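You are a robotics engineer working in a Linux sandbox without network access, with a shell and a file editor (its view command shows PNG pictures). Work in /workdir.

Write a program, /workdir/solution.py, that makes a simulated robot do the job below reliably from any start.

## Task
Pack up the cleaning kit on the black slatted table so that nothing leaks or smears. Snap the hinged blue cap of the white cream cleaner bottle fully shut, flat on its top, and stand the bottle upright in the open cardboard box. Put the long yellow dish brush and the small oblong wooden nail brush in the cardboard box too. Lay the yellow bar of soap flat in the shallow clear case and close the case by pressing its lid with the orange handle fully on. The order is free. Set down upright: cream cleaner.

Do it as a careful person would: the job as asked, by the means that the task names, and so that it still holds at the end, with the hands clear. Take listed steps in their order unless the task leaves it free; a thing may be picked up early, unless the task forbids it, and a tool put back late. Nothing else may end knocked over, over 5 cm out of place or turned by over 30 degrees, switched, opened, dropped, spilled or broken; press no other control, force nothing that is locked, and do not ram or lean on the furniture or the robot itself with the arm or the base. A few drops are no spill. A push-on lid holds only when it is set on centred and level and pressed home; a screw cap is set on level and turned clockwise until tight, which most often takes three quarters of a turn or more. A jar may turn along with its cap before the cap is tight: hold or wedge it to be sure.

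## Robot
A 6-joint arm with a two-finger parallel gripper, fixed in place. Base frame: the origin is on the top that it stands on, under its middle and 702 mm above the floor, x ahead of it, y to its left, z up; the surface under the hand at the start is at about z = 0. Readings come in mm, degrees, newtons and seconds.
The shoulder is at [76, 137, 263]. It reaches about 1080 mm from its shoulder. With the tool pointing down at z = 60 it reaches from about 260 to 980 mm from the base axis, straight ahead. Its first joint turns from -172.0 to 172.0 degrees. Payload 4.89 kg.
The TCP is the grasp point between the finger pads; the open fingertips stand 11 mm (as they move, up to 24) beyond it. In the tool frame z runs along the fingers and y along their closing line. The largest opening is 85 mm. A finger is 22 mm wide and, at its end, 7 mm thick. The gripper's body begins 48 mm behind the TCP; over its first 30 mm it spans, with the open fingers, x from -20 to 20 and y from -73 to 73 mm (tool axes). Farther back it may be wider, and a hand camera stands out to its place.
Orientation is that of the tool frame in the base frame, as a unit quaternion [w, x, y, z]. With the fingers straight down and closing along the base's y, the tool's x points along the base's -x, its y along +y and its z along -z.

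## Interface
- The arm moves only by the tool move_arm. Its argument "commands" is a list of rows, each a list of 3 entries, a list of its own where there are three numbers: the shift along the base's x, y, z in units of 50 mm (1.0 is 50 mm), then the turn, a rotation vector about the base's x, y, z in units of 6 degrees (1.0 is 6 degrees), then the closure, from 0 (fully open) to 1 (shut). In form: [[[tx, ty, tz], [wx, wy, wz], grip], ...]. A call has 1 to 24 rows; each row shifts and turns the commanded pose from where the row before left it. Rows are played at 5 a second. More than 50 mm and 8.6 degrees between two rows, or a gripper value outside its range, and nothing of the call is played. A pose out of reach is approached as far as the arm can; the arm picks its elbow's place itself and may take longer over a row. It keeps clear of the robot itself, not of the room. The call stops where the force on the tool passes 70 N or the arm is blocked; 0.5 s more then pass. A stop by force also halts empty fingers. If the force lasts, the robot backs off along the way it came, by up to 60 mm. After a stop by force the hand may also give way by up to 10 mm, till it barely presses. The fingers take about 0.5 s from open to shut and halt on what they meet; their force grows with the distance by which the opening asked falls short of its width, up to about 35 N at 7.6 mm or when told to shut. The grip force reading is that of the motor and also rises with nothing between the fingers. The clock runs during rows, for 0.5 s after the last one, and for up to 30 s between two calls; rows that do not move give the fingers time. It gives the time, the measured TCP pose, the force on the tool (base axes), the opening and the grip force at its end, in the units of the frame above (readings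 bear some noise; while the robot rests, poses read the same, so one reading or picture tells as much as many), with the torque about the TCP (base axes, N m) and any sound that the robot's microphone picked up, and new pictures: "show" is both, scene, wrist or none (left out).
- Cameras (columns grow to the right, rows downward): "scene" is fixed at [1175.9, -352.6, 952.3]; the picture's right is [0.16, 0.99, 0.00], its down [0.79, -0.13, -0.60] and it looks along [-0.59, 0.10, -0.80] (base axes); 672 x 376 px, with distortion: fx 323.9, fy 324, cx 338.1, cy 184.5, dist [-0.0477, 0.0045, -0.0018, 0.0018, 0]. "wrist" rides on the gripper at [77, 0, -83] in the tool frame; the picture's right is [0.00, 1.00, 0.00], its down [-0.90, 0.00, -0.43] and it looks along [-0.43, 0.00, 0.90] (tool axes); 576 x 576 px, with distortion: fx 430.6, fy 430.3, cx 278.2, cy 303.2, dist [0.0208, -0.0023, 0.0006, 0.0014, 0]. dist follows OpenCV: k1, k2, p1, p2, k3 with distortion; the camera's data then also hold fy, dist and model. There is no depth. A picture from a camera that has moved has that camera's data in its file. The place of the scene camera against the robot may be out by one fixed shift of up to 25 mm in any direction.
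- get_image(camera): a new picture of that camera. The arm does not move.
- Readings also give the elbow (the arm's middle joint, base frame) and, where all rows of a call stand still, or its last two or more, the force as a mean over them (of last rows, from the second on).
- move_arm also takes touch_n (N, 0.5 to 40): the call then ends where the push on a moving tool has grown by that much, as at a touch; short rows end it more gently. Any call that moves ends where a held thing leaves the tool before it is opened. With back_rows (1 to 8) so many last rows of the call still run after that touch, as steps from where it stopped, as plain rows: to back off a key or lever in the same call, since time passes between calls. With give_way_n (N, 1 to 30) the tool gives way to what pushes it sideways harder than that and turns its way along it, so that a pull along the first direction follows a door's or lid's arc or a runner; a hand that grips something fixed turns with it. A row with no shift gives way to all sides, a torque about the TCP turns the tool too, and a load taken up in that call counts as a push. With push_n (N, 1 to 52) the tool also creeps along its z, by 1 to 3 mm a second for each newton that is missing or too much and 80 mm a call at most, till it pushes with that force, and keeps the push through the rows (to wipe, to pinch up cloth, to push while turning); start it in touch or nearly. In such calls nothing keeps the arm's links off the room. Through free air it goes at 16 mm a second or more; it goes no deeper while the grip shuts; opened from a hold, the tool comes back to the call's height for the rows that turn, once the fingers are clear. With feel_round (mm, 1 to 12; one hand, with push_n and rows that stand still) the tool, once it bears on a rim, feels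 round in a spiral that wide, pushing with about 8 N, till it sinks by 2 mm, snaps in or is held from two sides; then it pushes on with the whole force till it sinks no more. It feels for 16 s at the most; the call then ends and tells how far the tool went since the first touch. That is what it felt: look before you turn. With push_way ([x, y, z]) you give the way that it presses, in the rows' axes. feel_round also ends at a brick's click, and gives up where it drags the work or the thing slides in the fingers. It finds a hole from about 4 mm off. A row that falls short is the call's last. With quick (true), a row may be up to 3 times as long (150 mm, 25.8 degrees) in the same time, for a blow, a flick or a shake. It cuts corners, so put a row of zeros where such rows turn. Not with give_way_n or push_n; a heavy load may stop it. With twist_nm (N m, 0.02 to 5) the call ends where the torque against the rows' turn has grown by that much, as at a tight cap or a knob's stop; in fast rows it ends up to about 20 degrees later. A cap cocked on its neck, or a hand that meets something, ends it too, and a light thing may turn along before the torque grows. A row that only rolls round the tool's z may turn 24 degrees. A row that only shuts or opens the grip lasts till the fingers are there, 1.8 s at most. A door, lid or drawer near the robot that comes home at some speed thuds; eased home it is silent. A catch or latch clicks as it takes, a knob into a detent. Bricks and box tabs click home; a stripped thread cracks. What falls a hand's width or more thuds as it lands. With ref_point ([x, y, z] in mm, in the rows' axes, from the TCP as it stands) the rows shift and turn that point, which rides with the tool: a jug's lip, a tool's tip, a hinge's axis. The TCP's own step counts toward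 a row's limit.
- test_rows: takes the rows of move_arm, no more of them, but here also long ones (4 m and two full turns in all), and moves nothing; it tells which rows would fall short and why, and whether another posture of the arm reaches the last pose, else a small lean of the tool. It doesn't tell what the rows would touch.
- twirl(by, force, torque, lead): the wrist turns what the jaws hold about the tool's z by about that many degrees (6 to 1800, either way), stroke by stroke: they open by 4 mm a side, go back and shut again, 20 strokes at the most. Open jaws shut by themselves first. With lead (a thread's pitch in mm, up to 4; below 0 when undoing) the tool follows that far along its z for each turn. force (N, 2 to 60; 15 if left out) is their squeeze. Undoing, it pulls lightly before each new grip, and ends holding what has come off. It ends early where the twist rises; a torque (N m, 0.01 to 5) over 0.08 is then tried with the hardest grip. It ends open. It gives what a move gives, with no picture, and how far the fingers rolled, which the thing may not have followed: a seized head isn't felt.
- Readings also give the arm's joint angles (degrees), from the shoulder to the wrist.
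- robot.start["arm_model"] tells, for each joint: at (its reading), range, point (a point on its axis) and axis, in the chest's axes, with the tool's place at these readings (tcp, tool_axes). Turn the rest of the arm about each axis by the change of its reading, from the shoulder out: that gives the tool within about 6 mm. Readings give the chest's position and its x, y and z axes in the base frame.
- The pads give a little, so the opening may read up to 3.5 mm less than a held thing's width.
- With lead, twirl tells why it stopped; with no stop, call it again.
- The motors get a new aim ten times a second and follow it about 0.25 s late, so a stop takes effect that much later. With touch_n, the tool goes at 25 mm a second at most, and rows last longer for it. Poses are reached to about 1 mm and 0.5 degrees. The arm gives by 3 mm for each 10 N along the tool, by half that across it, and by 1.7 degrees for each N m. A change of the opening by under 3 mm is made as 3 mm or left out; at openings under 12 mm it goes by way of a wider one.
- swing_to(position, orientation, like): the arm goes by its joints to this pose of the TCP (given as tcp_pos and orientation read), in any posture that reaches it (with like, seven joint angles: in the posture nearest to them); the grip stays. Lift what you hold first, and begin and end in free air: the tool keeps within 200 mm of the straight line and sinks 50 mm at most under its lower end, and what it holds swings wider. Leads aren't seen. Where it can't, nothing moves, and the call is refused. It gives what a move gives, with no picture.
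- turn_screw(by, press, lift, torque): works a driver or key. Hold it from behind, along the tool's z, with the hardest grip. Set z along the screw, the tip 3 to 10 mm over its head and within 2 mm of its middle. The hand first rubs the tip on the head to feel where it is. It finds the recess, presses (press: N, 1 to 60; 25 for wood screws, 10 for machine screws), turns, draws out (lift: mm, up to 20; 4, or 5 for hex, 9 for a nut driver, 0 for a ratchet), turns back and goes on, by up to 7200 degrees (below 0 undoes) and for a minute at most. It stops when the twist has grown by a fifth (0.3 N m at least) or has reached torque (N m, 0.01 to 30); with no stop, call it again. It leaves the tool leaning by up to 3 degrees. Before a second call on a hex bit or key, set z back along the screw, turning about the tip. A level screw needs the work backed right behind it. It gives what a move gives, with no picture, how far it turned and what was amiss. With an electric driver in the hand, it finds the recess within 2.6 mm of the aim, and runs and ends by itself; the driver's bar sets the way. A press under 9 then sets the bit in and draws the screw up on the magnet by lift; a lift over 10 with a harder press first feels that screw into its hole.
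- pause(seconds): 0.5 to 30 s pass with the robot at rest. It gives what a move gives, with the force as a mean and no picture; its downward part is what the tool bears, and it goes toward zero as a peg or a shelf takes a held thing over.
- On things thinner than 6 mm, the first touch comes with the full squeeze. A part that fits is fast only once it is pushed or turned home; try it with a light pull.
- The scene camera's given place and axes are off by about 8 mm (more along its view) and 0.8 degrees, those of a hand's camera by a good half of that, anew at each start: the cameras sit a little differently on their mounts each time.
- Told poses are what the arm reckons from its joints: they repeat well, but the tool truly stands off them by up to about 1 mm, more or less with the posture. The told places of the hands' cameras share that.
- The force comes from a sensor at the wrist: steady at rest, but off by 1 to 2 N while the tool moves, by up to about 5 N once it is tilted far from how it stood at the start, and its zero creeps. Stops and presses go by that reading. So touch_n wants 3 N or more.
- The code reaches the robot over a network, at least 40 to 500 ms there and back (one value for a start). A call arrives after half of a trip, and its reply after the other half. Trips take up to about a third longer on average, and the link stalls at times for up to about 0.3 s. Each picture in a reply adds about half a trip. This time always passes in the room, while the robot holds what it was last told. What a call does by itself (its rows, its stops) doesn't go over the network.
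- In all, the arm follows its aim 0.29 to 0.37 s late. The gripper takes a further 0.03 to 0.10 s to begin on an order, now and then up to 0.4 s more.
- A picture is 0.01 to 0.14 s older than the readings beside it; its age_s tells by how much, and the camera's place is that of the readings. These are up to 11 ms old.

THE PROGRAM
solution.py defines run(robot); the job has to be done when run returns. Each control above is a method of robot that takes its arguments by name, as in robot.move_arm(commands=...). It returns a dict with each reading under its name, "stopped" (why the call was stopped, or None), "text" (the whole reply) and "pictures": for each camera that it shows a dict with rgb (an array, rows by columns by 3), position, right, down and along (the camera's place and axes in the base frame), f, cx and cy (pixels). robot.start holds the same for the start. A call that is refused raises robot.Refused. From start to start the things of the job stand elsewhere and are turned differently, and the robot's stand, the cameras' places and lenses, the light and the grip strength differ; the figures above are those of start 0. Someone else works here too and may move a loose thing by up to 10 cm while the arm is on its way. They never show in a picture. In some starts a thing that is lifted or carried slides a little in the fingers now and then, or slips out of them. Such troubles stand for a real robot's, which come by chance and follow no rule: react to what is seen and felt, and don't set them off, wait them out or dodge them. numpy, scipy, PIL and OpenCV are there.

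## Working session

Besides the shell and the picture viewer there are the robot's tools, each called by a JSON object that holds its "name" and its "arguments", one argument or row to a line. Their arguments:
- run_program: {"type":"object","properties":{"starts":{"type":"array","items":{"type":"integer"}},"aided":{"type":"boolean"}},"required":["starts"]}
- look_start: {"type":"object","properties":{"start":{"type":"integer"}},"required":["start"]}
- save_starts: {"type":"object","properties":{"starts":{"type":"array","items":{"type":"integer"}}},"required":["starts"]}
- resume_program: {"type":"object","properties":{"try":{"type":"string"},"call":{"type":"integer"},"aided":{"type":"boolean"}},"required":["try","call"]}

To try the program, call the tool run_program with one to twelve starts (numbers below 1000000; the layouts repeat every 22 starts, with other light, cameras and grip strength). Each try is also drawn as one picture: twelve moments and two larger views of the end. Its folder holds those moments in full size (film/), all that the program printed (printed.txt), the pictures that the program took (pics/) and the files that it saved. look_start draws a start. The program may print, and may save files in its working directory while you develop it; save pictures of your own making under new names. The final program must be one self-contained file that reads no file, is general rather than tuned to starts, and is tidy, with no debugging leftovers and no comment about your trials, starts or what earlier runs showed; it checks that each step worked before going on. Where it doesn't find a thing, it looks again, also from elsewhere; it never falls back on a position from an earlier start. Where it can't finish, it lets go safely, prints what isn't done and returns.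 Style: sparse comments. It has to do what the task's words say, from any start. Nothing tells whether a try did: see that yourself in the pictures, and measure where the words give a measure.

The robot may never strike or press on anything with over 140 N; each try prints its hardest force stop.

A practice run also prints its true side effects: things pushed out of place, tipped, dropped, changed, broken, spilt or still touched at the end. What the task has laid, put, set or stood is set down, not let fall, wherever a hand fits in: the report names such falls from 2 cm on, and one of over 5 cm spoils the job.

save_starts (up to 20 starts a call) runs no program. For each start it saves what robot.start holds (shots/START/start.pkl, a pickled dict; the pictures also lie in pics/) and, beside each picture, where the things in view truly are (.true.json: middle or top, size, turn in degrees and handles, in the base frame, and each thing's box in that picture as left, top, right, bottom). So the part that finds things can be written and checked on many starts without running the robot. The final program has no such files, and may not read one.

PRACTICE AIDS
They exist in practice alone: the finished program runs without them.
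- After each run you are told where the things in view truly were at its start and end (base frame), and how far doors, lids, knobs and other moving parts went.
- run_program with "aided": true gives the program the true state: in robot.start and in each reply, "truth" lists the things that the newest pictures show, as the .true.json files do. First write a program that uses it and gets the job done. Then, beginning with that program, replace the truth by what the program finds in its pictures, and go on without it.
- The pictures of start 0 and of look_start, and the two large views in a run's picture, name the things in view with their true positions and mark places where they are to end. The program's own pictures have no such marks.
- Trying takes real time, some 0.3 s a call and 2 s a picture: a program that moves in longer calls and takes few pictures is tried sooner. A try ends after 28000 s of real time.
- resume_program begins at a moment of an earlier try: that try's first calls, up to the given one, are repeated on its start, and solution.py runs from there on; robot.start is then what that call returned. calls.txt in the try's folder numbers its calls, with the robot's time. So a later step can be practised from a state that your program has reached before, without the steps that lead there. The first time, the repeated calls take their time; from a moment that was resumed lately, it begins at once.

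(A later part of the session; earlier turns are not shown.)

View /workdir/w/sheet.png

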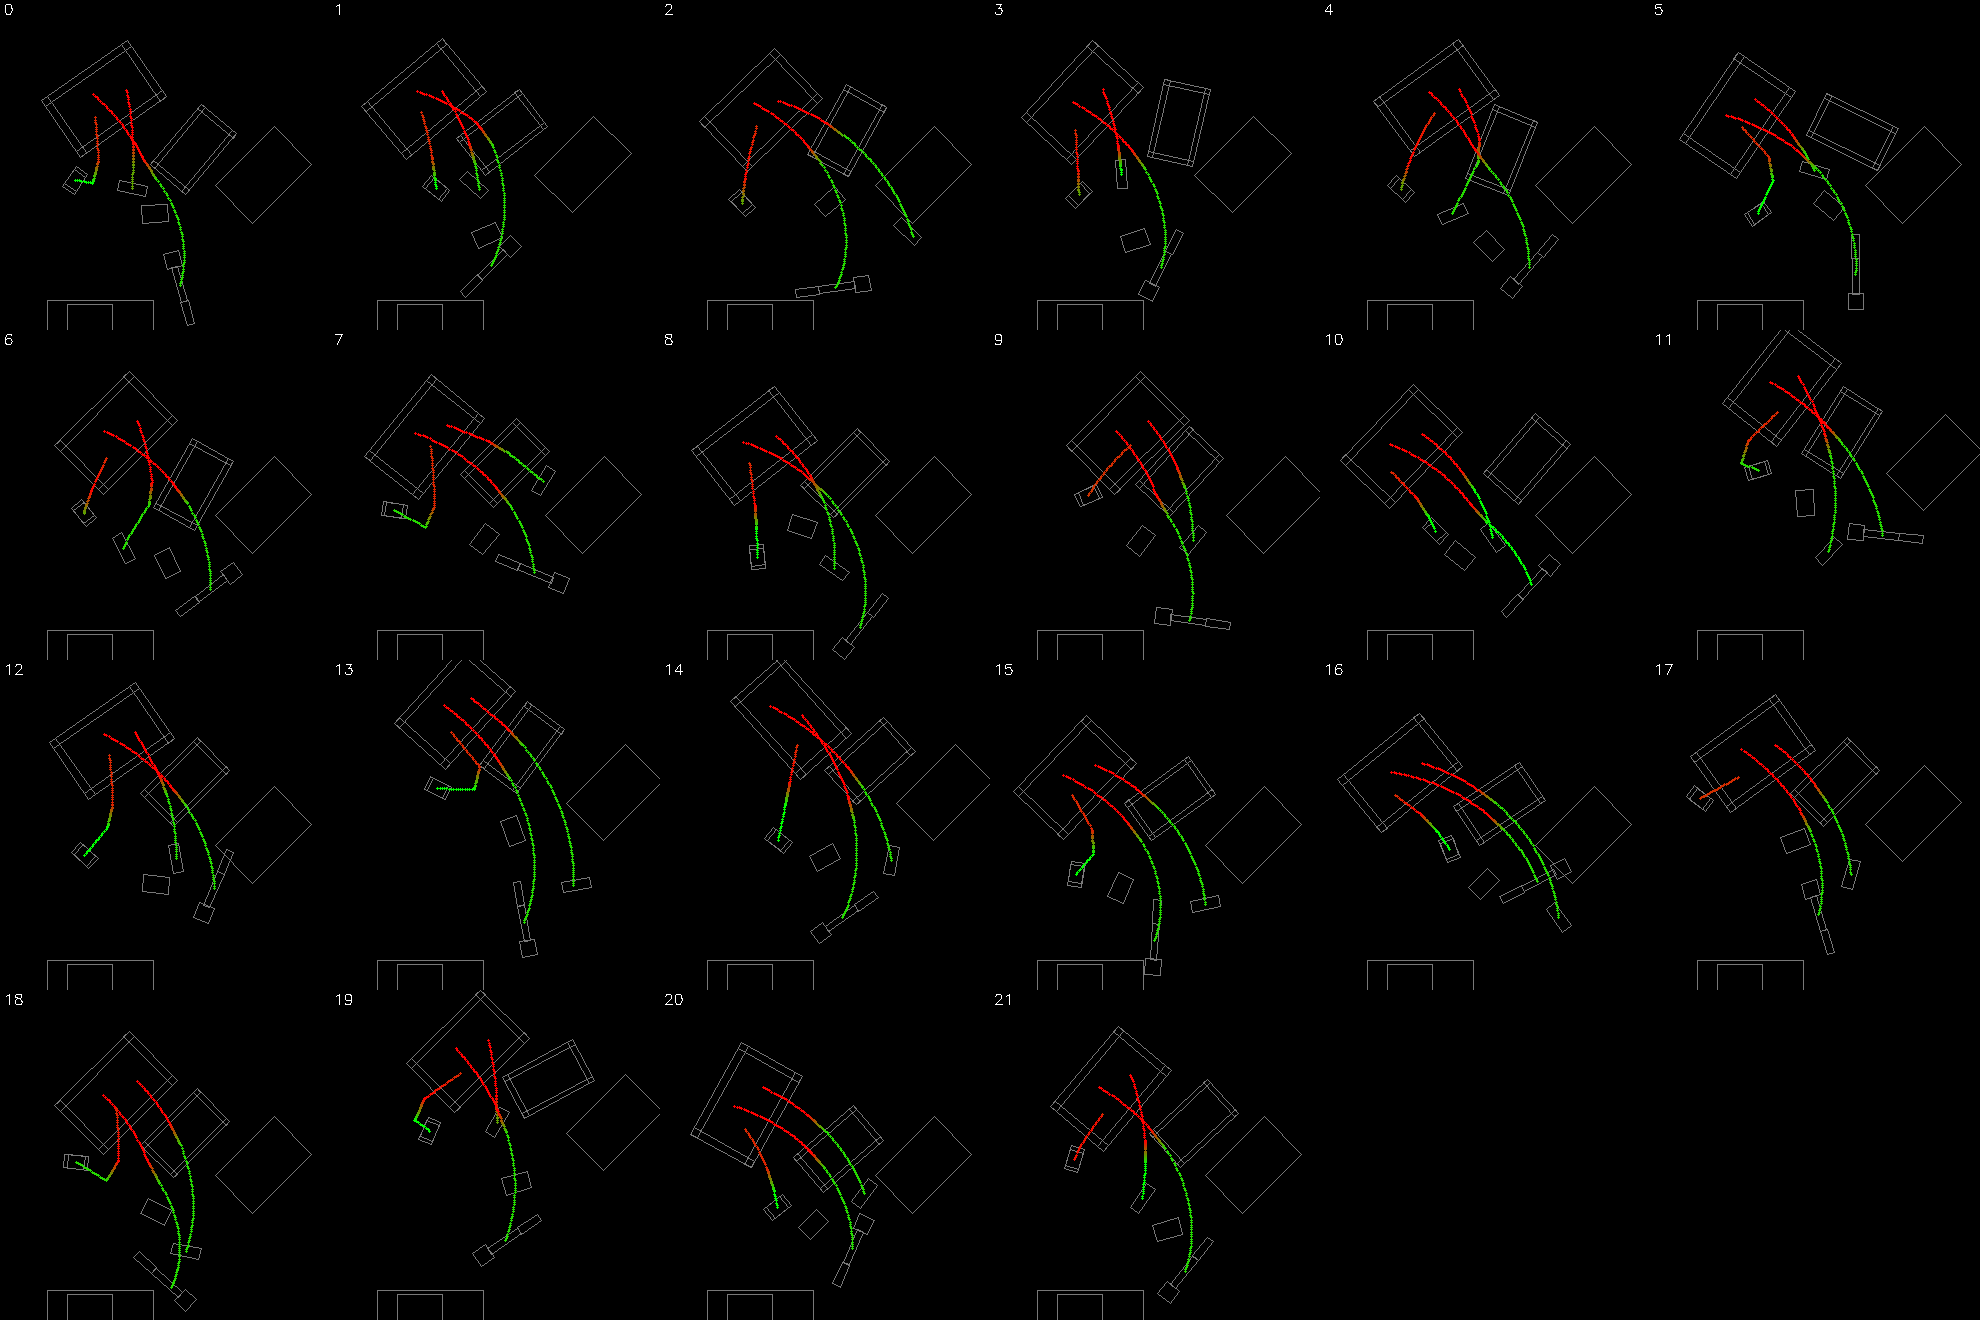

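```bash
cd /workdir/w && wc -l p*.py && cat p1.py p2.py
```

```text
  332 p1.py
  169 p2.py
  393 p3.py
  248 p4.py
  239 p4r.py
  498 p5.py
 1879 total
"""Packs up the cleaning kit with the wrist camera, touch and sound.

Lengths are in mm, angles in degrees, forces in N, all in the base frame.
A pose is [x, y, z, yaw, pitch, roll]; with all angles 0 the fingers point down.
"""
import contextlib
import itertools
import math
from dataclasses import dataclass, replace

import cv2
import numpy as np
from scipy import ndimage
from scipy.optimize import least_squares, minimize
from scipy.spatial.transform import Rotation

UP = np.array([0.0, 0.0, 1.0])
DOWN = np.diag([-1.0, 1.0, -1.0])
SHOULDER = np.array([60.0, 0.0, 263.0])
UPPER_ARM, FOREARM, SIDE_STEP, WRIST_LINK, HAND = 425.0, 392.0, 134.0, 100.0, 242.0
CAMERA_AT = np.array([77.0, 0.0, -83.0])
CAMERA_TILT = 25.5


class Setback(Exception):
    """A step did not work out and may be tried again."""


# ---------------------------------------------------------------- geometry

def heading(yaw):
    return np.array([math.cos(math.radians(yaw)), math.sin(math.radians(yaw)), 0.0])


def bearing(v):
    return math.degrees(math.atan2(v[1], v[0]))


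def wrap(angle, period=360.0):
    return (angle + period / 2) % period - period / 2


def apart(a, b):
    return math.hypot(a[0] - b[0], a[1] - b[1])


def turned(yaw, pitch=0.0, roll=0.0):
    (a, b, _), (c, d, _), (e, f, _) = heading(yaw), heading(pitch), heading(roll)
    return np.array([[a * c, a * d * f - b * e, a * d * e + b * f], [b * c, b * d * f + a * e, b * d * e - a * f], [-d, c * f, c * e]])


def tool_axes(poses):
    return Rotation.from_euler("ZYX", np.asarray(poses, float)[..., 3:], degrees=True).as_matrix() @ DOWN


def unwound(poses):
    """The poses, each with its yaw on the turn of the last joint that is in range."""
    arm = posture(poses)
    poses[:, 3] += 360 * np.round((arm["first"] - arm["last"] - poses[:, 3]) / 360)
    return poses


def make_pose(point, yaw, pitch=0.0, roll=0.0):
    return unwound(np.array([[*point, yaw, pitch, roll]], float))[0]


def poses_from(points, axes):
    return unwound(np.column_stack([points, Rotation.from_matrix(axes @ DOWN).as_euler("ZYX", degrees=True)]))


def shifted(pose, by):
    return pose + np.array([*by, 0, 0, 0], float)


def at_height(pose, z):
    return shifted(pose, [0, 0, z - pose[2]])


def posture(poses):
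    """Elbow-up inverse kinematics; slack is how far the poses lie inside the arm's reach."""
    axes = tool_axes(poses)
    z = axes[:, :, 2]
    wrist = poses[:, :3] - HAND * z
    out = wrist - SHOULDER
    radius = np.maximum(np.hypot(out[:, 0], out[:, 1]), SIDE_STEP)
    first = np.arctan2(out[:, 1], out[:, 0]) - np.arcsin(SIDE_STEP / radius)
    ahead = np.stack([np.cos(first), np.sin(first), 0 * first], 1)
    left = np.cross(UP, ahead)
    link = np.cross(left, z)
    swing = np.linalg.norm(link, axis=1)
    link /= np.maximum(swing, 1e-6)[:, None]
    knuckle = wrist + WRIST_LINK * link
    s, h = ((knuckle - SHOULDER) * ahead).sum(1), knuckle[:, 2] - SHOULDER[2]
    span = np.hypot(s, h)
    rise = np.arctan2(h, s) + np.arccos(np.clip(
        (span ** 2 + UPPER_ARM ** 2 - FOREARM ** 2) / (2 * span * UPPER_ARM + 1e-6), -1, 1))
    elbow = SHOULDER + UPPER_ARM * (ahead * np.cos(rise)[:, None] + UP * np.sin(rise)[:, None])
    x = axes[:, :, 0]
    last = np.degrees(np.arctan2((np.cross(link, x) * z).sum(1), (link * x).sum(1)))
    slack = np.min([UPPER_ARM + FOREARM - 6 - span, s - 125, 3 * (169 - abs(last)), 300 * (swing - 0.3)], 0)
    return dict(axes=axes, wrist=wrist, knuckle=knuckle, fore=knuckle - SIDE_STEP * left, elbow=elbow,
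                first=np.degrees(first), last=last, slack=slack)


def between(a, b, shares):
    """Poses from a to b; long ways go round the base."""
    shares = np.asarray(shares, float)
    poses = a + (b - a) * shares[:, None]
    if apart(a, b) > 150:
        ra, rb = apart(a, SHOULDER), apart(b, SHOULDER)
        ta, tb = bearing(a[:3] - SHOULDER), bearing(b[:3] - SHOULDER)
        r, t = ra + (rb - ra) * shares, np.radians(ta + (tb - ta) * shares)
        poses[:, 0], poses[:, 1] = SHOULDER[0] + r * np.cos(t), SHOULDER[1] + r * np.sin(t)
    return poses


def sampled(waypoints, step=20.0):
    parts = [np.array(waypoints[:1])]
    for a, b in zip(waypoints, waypoints[1:]):
        n = 1 + int(max(np.linalg.norm(b[:3] - a[:3]), 2.5 * np.abs(b[3:] - a[3:]).max()) / step)
        parts.append(between(a, b, np.arange(1, n + 1) / n))
    return np.concatenate(parts)


def fingertip(opening):
    """How far the fingertips stand beyond the TCP."""
    return float(np.interp(opening, [0, 17, 38, 60, 85], [24.1, 24.4, 22.7, 19.0, 11.0]))


def hand_balls(opening):
    """Balls [x, y, z, radius] in the tool frame that cover the gripper and its camera."""
    half, tip = opening / 2, fingertip(opening)
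    balls = [[0, 0, z, 39] for z in range(-240, -90, 30)]
    balls += [[0, 0, -70, 24], [80, 0, -92, 22], [80, 0, -114, 22], [50, 0, -120, 16], [-42, 0, -85, 22]]
    for side in (-1, 1):
        balls += [[x, side * (half + 3), tip - back, 5] for x in (-7, 7) for back in (5, 15, 27)]
        balls += [[0, side * y, z, 19] for y, z in ((half + 12, tip - 48), (half / 2 + 34, tip - 68), (46 + half / 6, -72))]
    return np.array(balls, float)


def block(centre, yaw, size, bottom, top):
    """An upright obstacle: [x, y, z, yaw, half length, half width, half height]."""
    return [centre[0], centre[1], (bottom + top) / 2, yaw, size[0] / 2, size[1] / 2, (top - bottom) / 2]


STAND = [block((10, -35), 0, (276, 352), 62, 102), block((-90, -168), 0, (56, 56), 100, 1400),
         block((60, 0), 0, (150, 150), 0, 330)]


def gaps(points, radii, blocks, far=100.0):
    """Least distance, up to `far`, from the balls (poses x balls x 3) to each block, for each pose."""
    least = np.full((len(points), len(blocks) + 1), far)
    points = points.astype(np.float32)
    low, high = points.min(0) - radii[:, None] - far, points.max(0) + radii[:, None] + far
    for k, (x, y, z, yaw, *half) in enumerate(blocks):
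        c, s, _ = heading(yaw)
        extent = np.array([abs(c) * half[0] + abs(s) * half[1], abs(s) * half[0] + abs(c) * half[1], half[2]])
        near = ((low < [x, y, z] + extent) & (high > [x, y, z] - extent)).all(1)
        if near.any():
            dx, dy, dz = (points[:, near, i] - np.float32(v) for i, v in enumerate((x, y, z)))
            a, b, h = abs(c * dx + s * dy) - half[0], abs(c * dy - s * dx) - half[1], abs(dz) - half[2]
            distance = np.sqrt(np.maximum(a, 0) ** 2 + np.maximum(b, 0) ** 2 + np.maximum(h, 0) ** 2)
            distance += np.minimum(np.maximum(np.maximum(a, b), h), 0)
            least[:, k] = np.minimum((distance - radii[near]).min(1), far)
    return least


def clearances(poses, balls, blocks, far=100.0):
    """For each pose, the room between each block and the arm with its tool-frame balls; last, the reach to spare."""
    poses = np.atleast_2d(poses)
    arm = posture(poses)
    links = [arm[a] + (arm[b] - arm[a]) * t
             for a, b, n in (("wrist", "knuckle", 3), ("knuckle", "fore", 4), ("fore", "elbow", 9))
             for t in np.arange(1, n + 1) / n]
    points = np.concatenate([poses[:, None, :3] + balls[:, :3] @ arm["axes"].transpose(0, 2, 1), np.stack(links, 1)], 1)
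    room = gaps(points, np.concatenate([balls[:, 3], np.full(len(links), 43.0)]), blocks, far)
    room[:, -1] = np.where(arm["slack"] < 0, arm["slack"] - 50, far)
    return room


def drawn_in(pose):
    """The pose, moved along the line to the base just as far as the arm's reach asks."""
    out = heading(bearing(pose[:3] - SHOULDER)) * (1 if apart(pose, SHOULDER) > 550 else -1)
    tries = np.array([shifted(pose, -out * d) for d in range(0, 400, 10)])
    return tries[np.argmax(posture(tries)["slack"] > 3)]


def low_ways(start, goal, lowest):
    """Ways that climb to a high goal late, those with the least area under them first."""
    climb, aside = 80 / max(apart(start, goal), 100), heading(bearing(goal - start) + 90)
    ranked = []
    for share, height, extra, detour in itertools.product(np.arange(0.9 - climb, 0, -0.07), (0, 22, 55), (3, 22), (0, -60, 60, -120, 120)):
        foot, crest = shifted(between(start, goal, [share, share + climb]), detour * aside)
        low, high = max(start[2], lowest + height), goal[2] + extra
        area = apart(start, foot) * (height + 40) + apart(crest, goal) * (high - lowest + 40) + 60 * abs(detour)
        ranked.append((area, [at_height(start, low), at_height(foot, low), at_height(crest, high), goal]))
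    return [way for _, way in sorted(ranked, key=lambda r: r[0])]


def high_ways(start, goal, lowest):
    """Ways up, across and down, the lowest first."""
    for height, inward in [*itertools.product(range(0, 400, 20), (0, 60)), *itertools.product(range(0, 400, 40), (200,))]:
        ends = [at_height(p, max(p[2], lowest + height)) for p in (start, goal)]
        yield [drawn_in(shifted(p, -inward * (apart(p, SHOULDER) > 600) * heading(bearing(p[:3] - SHOULDER)))) for p in ends] + [goal]


def route(start, goal, balls, blocks, lowest, sag=None):
    """The lowest way that keeps clear, most so of tall things, and its least room; a load may hang lower by `sag`."""
    laden = sag is not None
    wall, tall = (25 + sag, 40) if laden else (25, 80)
    margins = [wall if 120 < z + half < 150 else tall if 150 < z + half < 300 else 25 for _, _, z, *_, half in blocks] + [0]
    need = np.minimum(margins, clearances(np.array([start, goal]), balls, blocks).min(0) - 2)
    low = low_ways(start, goal, lowest) if laden and goal[2] > start[2] + 80 else ()
    best = None
    for way in itertools.chain(low, high_ways(start, goal, lowest)):
        way = [p for before, p in zip([start] + way, way) if np.abs(p - before).max() > 0.1] or [goal]
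        room = clearances(sampled([start] + way), balls, blocks).min(0)
        lack = np.maximum(need - room, 0).sum() + 5 * np.maximum(np.minimum(need, 12) - room, 0).sum()
        if best is None or lack < best[0] - 3:
            best = lack, way, (room - np.minimum(need, 0)).min()
        if lack < 1:
            break
    return best[1:]


# ---------------------------------------------------------------- motion

class Arm:
    def __init__(self, robot):
        self.robot = robot
        self.closure = 0.0
        self.loaded = False
        self.sounds = ""
        self.read(robot.start)

    def read(self, reply):
        self.reply = reply
        w, x, y, z = reply["orientation"]
        self.axes = Rotation.from_quat([x, y, z, w]).as_matrix()
        self.pose = poses_from([reply["tcp_pos"]], self.axes[None])[0]
        self.point = self.pose[:3]
        self.opening = reply["opening"]
        self.stopped = reply["stopped"]
        self.sounds += "".join(line for line in reply["text"].split("\n") if line.startswith("heard"))

    def play(self, steps, show="none", **options):
        """Plays steps [shift in mm, turn in degrees] until one of them is stopped."""
        rows = [[[float(v) / 50 for v in s[:3]], [float(v) / 6 for v in s[3:]], self.closure] for s in steps]
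        while rows:
            now, rows = rows[:24], rows[24:]
            try:
                self.read(self.robot.move_arm(commands=now, show="none" if rows else show, **options))
            except self.robot.Refused as refusal:
                raise Setback(f"a move was refused ({refusal})") from refusal
            if self.loaded and self.opening < 3:
                raise Setback("it slipped out of the fingers")
            if self.stopped:
                return False
        return True

    def rest(self, rows=1, **options):
        self.play([np.zeros(6)] * rows, **options)

    def steps(self, waypoints, speed, ease):
        poses = [self.pose]
        for goal in waypoints:
            start = poses[-1]
            line = between(start, goal, np.linspace(0, 1, 9))
            length = 8 * np.linalg.norm(np.diff(line[:, :3], axis=0), axis=1).max()
            n = max(1, math.ceil(max(length, 5.8 * np.abs(goal[3:] - start[3:]).sum()) / speed))
            pace = [0.3, 0.7] + [1.0] * (n - 2) + [0.7, 0.3] if ease and n > 1 else [1.0] * n
            poses += list(between(start, goal, np.cumsum(pace) / sum(pace)))
        poses = np.array(poses)
        axes = tool_axes(poses)
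        turns = Rotation.from_matrix(axes[1:] @ axes[:-1].transpose(0, 2, 1)).as_rotvec(degrees=True)
        return list(np.hstack([np.diff(poses[:, :3], axis=0), turns]))

    def move(self, *waypoints, speed=47.0, rest=0, **options):
        """Goes through the poses at up to `speed` mm a row; a stop on the way is a setback."""
        steps = self.steps(waypoints, speed, ease=speed > 10) + [np.zeros(6)] * rest
        if not self.play(steps, **options):
            raise Setback(self.stopped)

    def lift(self, height, speed=14.0, **options):
        self.move(drawn_in(shifted(self.pose, height * UP)), speed=speed, **options)

    def settle(self, pose):
        """Takes out what is left between the pose reached and the pose wanted."""
        for _ in range(3):
            if np.linalg.norm(pose[:3] - self.point) < 0.5 and np.abs(pose[3:] - self.pose[3:]).max() < 0.25:
                break
            self.move(pose, speed=5.0, rest=1)

    def feel(self, *waypoints, force=3.0, speed=2.0):
        """Creeps through the poses and tells whether it touched something."""
        if self.play(self.steps(waypoints, speed, ease=False), touch_n=force):
            return False
        if "force" not in self.stopped:
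            raise Setback(self.stopped)
        return True

    def set_opening(self, width):
        self.loaded = False
        self.closure = float(np.interp(width, [0, 17.2, 25.6, 37.9, 60.1, 85.3], [1, 0.8, 0.7, 0.55, 0.3, 0]))
        self.rest(2)

    def release(self, play):
        """Eases the grip before it opens, so that nothing is flung aside."""
        width = self.opening
        for more in (-3.5, -0.5, 3, play) if width > 16 else (play,):
            self.set_opening(width + more)

    def push(self):
        """The mean upward force on the resting tool."""
        self.rest(3)
        return (self.reply.get("mean force") or self.reply["wrist_force"])[2]

    def snapped(self):
        return "snap" in self.sounds or "click" in self.sounds

    def press(self, most=55.0):
        """Pushes down from a light touch until something snaps home, and comes back to a light touch."""
        start, zero, depth = self.pose, self.push(), 0.0
        for _ in range(24):
            home = self.snapped()
            if not self.play([np.array([0, 0, -2.0, 0, 0, 0]), np.zeros(6)]):
                break
            depth += 2
            if home or self.reply["wrist_force"][2] - zero > most:
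                break
        self.play([np.array([0, 0, min(depth, 30) / 4, 0, 0, 0])] * 4 + [np.zeros(6)])
        self.feel(shifted(start, -9 * UP), speed=1.0)

# ---------------------------------------------------------------- camera

# hue from, hue to, least saturation, least chroma
COLOURS = dict(yellow=(40, 64, 0.3, 30), brown=(18, 42, 0.25, 7), wood=(22, 40, 0.27, 24),
               blue=(203, 245, 0.26, 16), orange=(-12, 22, 0.5, 45))


def disc(diameter):
    return cv2.getStructuringElement(cv2.MORPH_ELLIPSE, (int(diameter) | 1,) * 2)


class View:
    """A wrist picture, freed of distortion, with the camera's corrected place."""

    def __init__(self, reply, eye):
        picture = reply["pictures"]["wrist"]
        self.eye = eye
        self.told_at = np.array(picture["position"], float)
        self.told_axes = Rotation.from_matrix(np.array([picture[k] for k in ("right", "down", "along")]).T).as_matrix()
        self.focal = np.array([picture["f"], picture.get("fy", picture["f"])], float)
        self.middle = np.array([picture["cx"], picture["cy"]], float)
        lens = np.array([[self.focal[0], 0, self.middle[0]], [0, self.focal[1], self.middle[1]], [0, 0, 1]])
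        rgb = np.ascontiguousarray(picture["rgb"], np.uint8)
        maps = cv2.initUndistortRectifyMap(lens, np.array(picture.get("dist", np.zeros(5)), float), None, lens,
                                           rgb.shape[1::-1], cv2.CV_32FC1)
        self.rgb = cv2.remap(rgb, *maps, cv2.INTER_CUBIC, borderMode=cv2.BORDER_REPLICATE)
        self.free = self.beside_fingers(reply["opening"])
        self.features = None
        self.update()

    def update(self):
        self.at = self.told_at + self.told_axes @ self.eye.mount[:3]
        self.axes = self.told_axes @ Rotation.from_rotvec(self.eye.mount[3:], degrees=True).as_matrix()
        self.masks = {}

    def beside_fingers(self, opening):
        free = np.ones(self.rgb.shape[:2], np.uint8)
        half, tip, tilt = opening / 2, fingertip(opening), math.radians(CAMERA_TILT)
        axes = np.array([[0, 1, 0], [-math.cos(tilt), 0, -math.sin(tilt)], [-math.sin(tilt), 0, math.cos(tilt)]]).T
        profile = ((half - 5, tip + 5), (half + 13, tip + 5), (half - 5, tip - 60), (half + 24, tip - 60), (half / 2 + 53, -46))
        for side in (-1, 1):
            q = (np.array([[x, side * y, z] for x in (-16, 16) for y, z in profile]) - CAMERA_AT) @ axes
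            pixels = q[:, :2] / q[:, 2:] * self.focal + self.middle
            cv2.fillConvexPoly(free, cv2.convexHull(pixels.astype(np.int32)), 0)
        return free

    def balanced(self, blur=0.9):
        return cv2.GaussianBlur((self.rgb * self.eye.gain).astype(np.float32), (0, 0), blur)

    def surround(self, image, width):
        """The image without the bright patches on the table that are narrower than `width`."""
        small = cv2.resize(image, None, fx=0.25, fy=0.25, interpolation=cv2.INTER_AREA)
        small = cv2.morphologyEx(small, cv2.MORPH_OPEN, disc(0.25 * width * self.focal[0] / max(self.at[2] - 40, 80)))
        return cv2.resize(small, image.shape[::-1])

    def mask(self, colour):
        if colour not in self.masks:
            hue, saturation, value = cv2.split(cv2.cvtColor(self.balanced(), cv2.COLOR_RGB2HSV))
            low, high, least, chroma = COLOURS[colour]
            # close up, the wood is seen at a glancing angle and looks pale
            pale = np.clip(self.at[2] / 330, 0.4, 1) if colour == "wood" else 1.0
            mask = ((hue - low) % 360 < high - low) & (saturation > least * pale) & (saturation * value > chroma * pale)
            if colour == "yellow":
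                mask |= (self.rgb[..., :2].min(2) > 225) & (abs(hue - 60) < 25) & (saturation > 0.13)
            if colour == "wood":
                mask &= value > 1.25 * self.surround(value, 55)
            self.masks[colour] = mask.astype(np.uint8)
        return self.masks[colour]

    def whiteness(self):
        """1 on white things, 0 on the pale floor and -1 elsewhere."""
        if "white" not in self.masks:
            _, saturation, value = cv2.split(cv2.cvtColor(self.balanced(), cv2.COLOR_RGB2HSV))
            pale = (saturation < 0.2) & (value > 70)
            self.masks["white"] = np.where(pale, value > 1.4 * self.surround(value, 130), -1)
        return self.masks["white"]

    def project(self, points):
        q = (np.asarray(points, float) - self.at) @ self.axes
        return q[..., :2] / np.maximum(q[..., 2:], 10.0) * self.focal + self.middle

    def sight(self, pixels):
        """Lines of sight in the camera's own axes."""
        return np.column_stack([(pixels - self.middle) / self.focal, np.ones(len(pixels))])

    def silhouette(self, parts):
        """The pixels that convex parts, each given by its corners, cover."""
        canvas = np.zeros(self.free.shape, np.uint8)
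        for part in parts:
            cv2.fillConvexPoly(canvas, cv2.convexHull(np.rint(self.project(part) * 16).astype(np.int32)), 1, shift=4)
        return canvas

    def beside(self, hidden):
        return self.free & (1 - self.silhouette(hidden))

    def sample(self, image, usable, points):
        """The image's values where a grid of points appears, and whether they are usable."""
        pixels = self.project(points).astype(np.float32)
        return (cv2.remap(np.asarray(image, np.float32), pixels, None, cv2.INTER_LINEAR),
                cv2.remap(usable, pixels, None, cv2.INTER_NEAREST) > 0)


def crossing(at_a, ray_a, at_b, ray_b):
    """By how much pairs of rays miss each other, and how far along each they come closest."""
    normal = np.cross(ray_a, ray_b)
    size = np.linalg.norm(normal, axis=1) + 1e-9
    normal, gap = normal / size[:, None], at_b - at_a
    return ((gap * normal).sum(1), (np.cross(gap, ray_b) * normal).sum(1) / size,
            (np.cross(gap, ray_a) * normal).sum(1) / size)


class Eye:
    """The wrist camera's colour balance and its error of mounting, both learnt from its own pictures."""

    def __init__(self):
        self.mount = np.zeros(6)
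        self.gain = np.ones(3)
        self.views = []
        self.pairs = []

    def take(self, reply):
        self.views.append(View(reply, self))
        return self.views[-1]

    def balance(self):
        pixels = np.concatenate([v.rgb[::4, ::4].reshape(-1, 3) for v in self.views]).astype(float)
        low, high = np.percentile(pixels.sum(1), [15, 50])
        table = pixels[(pixels.sum(1) >= low) & (pixels.sum(1) <= high)].mean(0)
        self.gain = 32 / np.maximum(table, 8)

    def match(self, a, b):
        if len(a.features[0]) < 2 or len(b.features[0]) < 2 or np.linalg.norm(a.at - b.at) < 60:
            return
        distance = np.sqrt(np.maximum(2 - 2 * a.features[1] @ b.features[1].T, 0))
        nearest, two = distance.argmin(1), np.partition(distance, 1, axis=1)
        sure = (two[:, 0] < 0.8 * two[:, 1]) & (distance.argmin(0)[nearest] == np.arange(len(nearest)))
        sight_a, sight_b = a.sight(a.features[0][sure, :2]), b.sight(b.features[0][nearest[sure], :2])
        miss, far_a, far_b = crossing(a.at, sight_a @ a.axes.T, b.at, sight_b @ b.axes.T)
        z = a.at[2] + far_a * (sight_a @ a.axes[2])
        doubt = np.hypot(0.4, np.hypot(far_a, far_b) / 860 * np.maximum(1, a.features[0][sure, 2] / 4))
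        for k in np.flatnonzero((abs(miss) < 20 + 0.02 * far_a) & (np.minimum(far_a, far_b) > 80) & (abs(z + 260) < 540)):
            self.pairs.append((a.told_at, a.told_axes, sight_a[k], b.told_at, b.told_axes, sight_b[k], doubt[k]))

    def calibrate(self):
        """Finds the mounting with which the rays to features seen twice meet."""
        sift = cv2.SIFT_create(nfeatures=1500, contrastThreshold=0.015, enable_precise_upscale=True)
        for k, view in enumerate(self.views):
            if view.features is None:
                grey = 255 * (cv2.cvtColor(view.rgb, cv2.COLOR_RGB2GRAY) / 255) ** 0.7
                spots, codes = sift.detectAndCompute(grey.astype(np.uint8), view.free)
                codes = np.sqrt(codes / np.maximum(codes.sum(1, keepdims=True), 1)) if spots else None
                view.features = np.array([[*s.pt, s.size] for s in spots]), codes
                for other in self.views[:k][:30]:
                    self.match(other, view)
        if len(self.pairs) > 40:
            at_a, axes_a, sight_a, at_b, axes_b, sight_b, doubt = map(np.array, zip(*self.pairs))

            def errors(mount, scale):
                turn = Rotation.from_rotvec(mount[3:], degrees=True).as_matrix()
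                miss = crossing(at_a + axes_a @ mount[:3], np.einsum("nij,nj->ni", axes_a @ turn, sight_a),
                                at_b + axes_b @ mount[:3], np.einsum("nij,nj->ni", axes_b @ turn, sight_b))[0] / doubt
                return np.append(np.sign(miss) * scale * np.sqrt(np.log1p((miss / scale) ** 2)),
                                 mount / [4, 4, 6, 0.4, 0.4, 0.4])

            for scale in (6, 3, 1.5, 1):
                self.mount = least_squares(errors, self.mount, x_scale=[1, 1, 1, 0.1, 0.1, 0.1], args=(scale,)).x
        for view in self.views:
            view.update()
```

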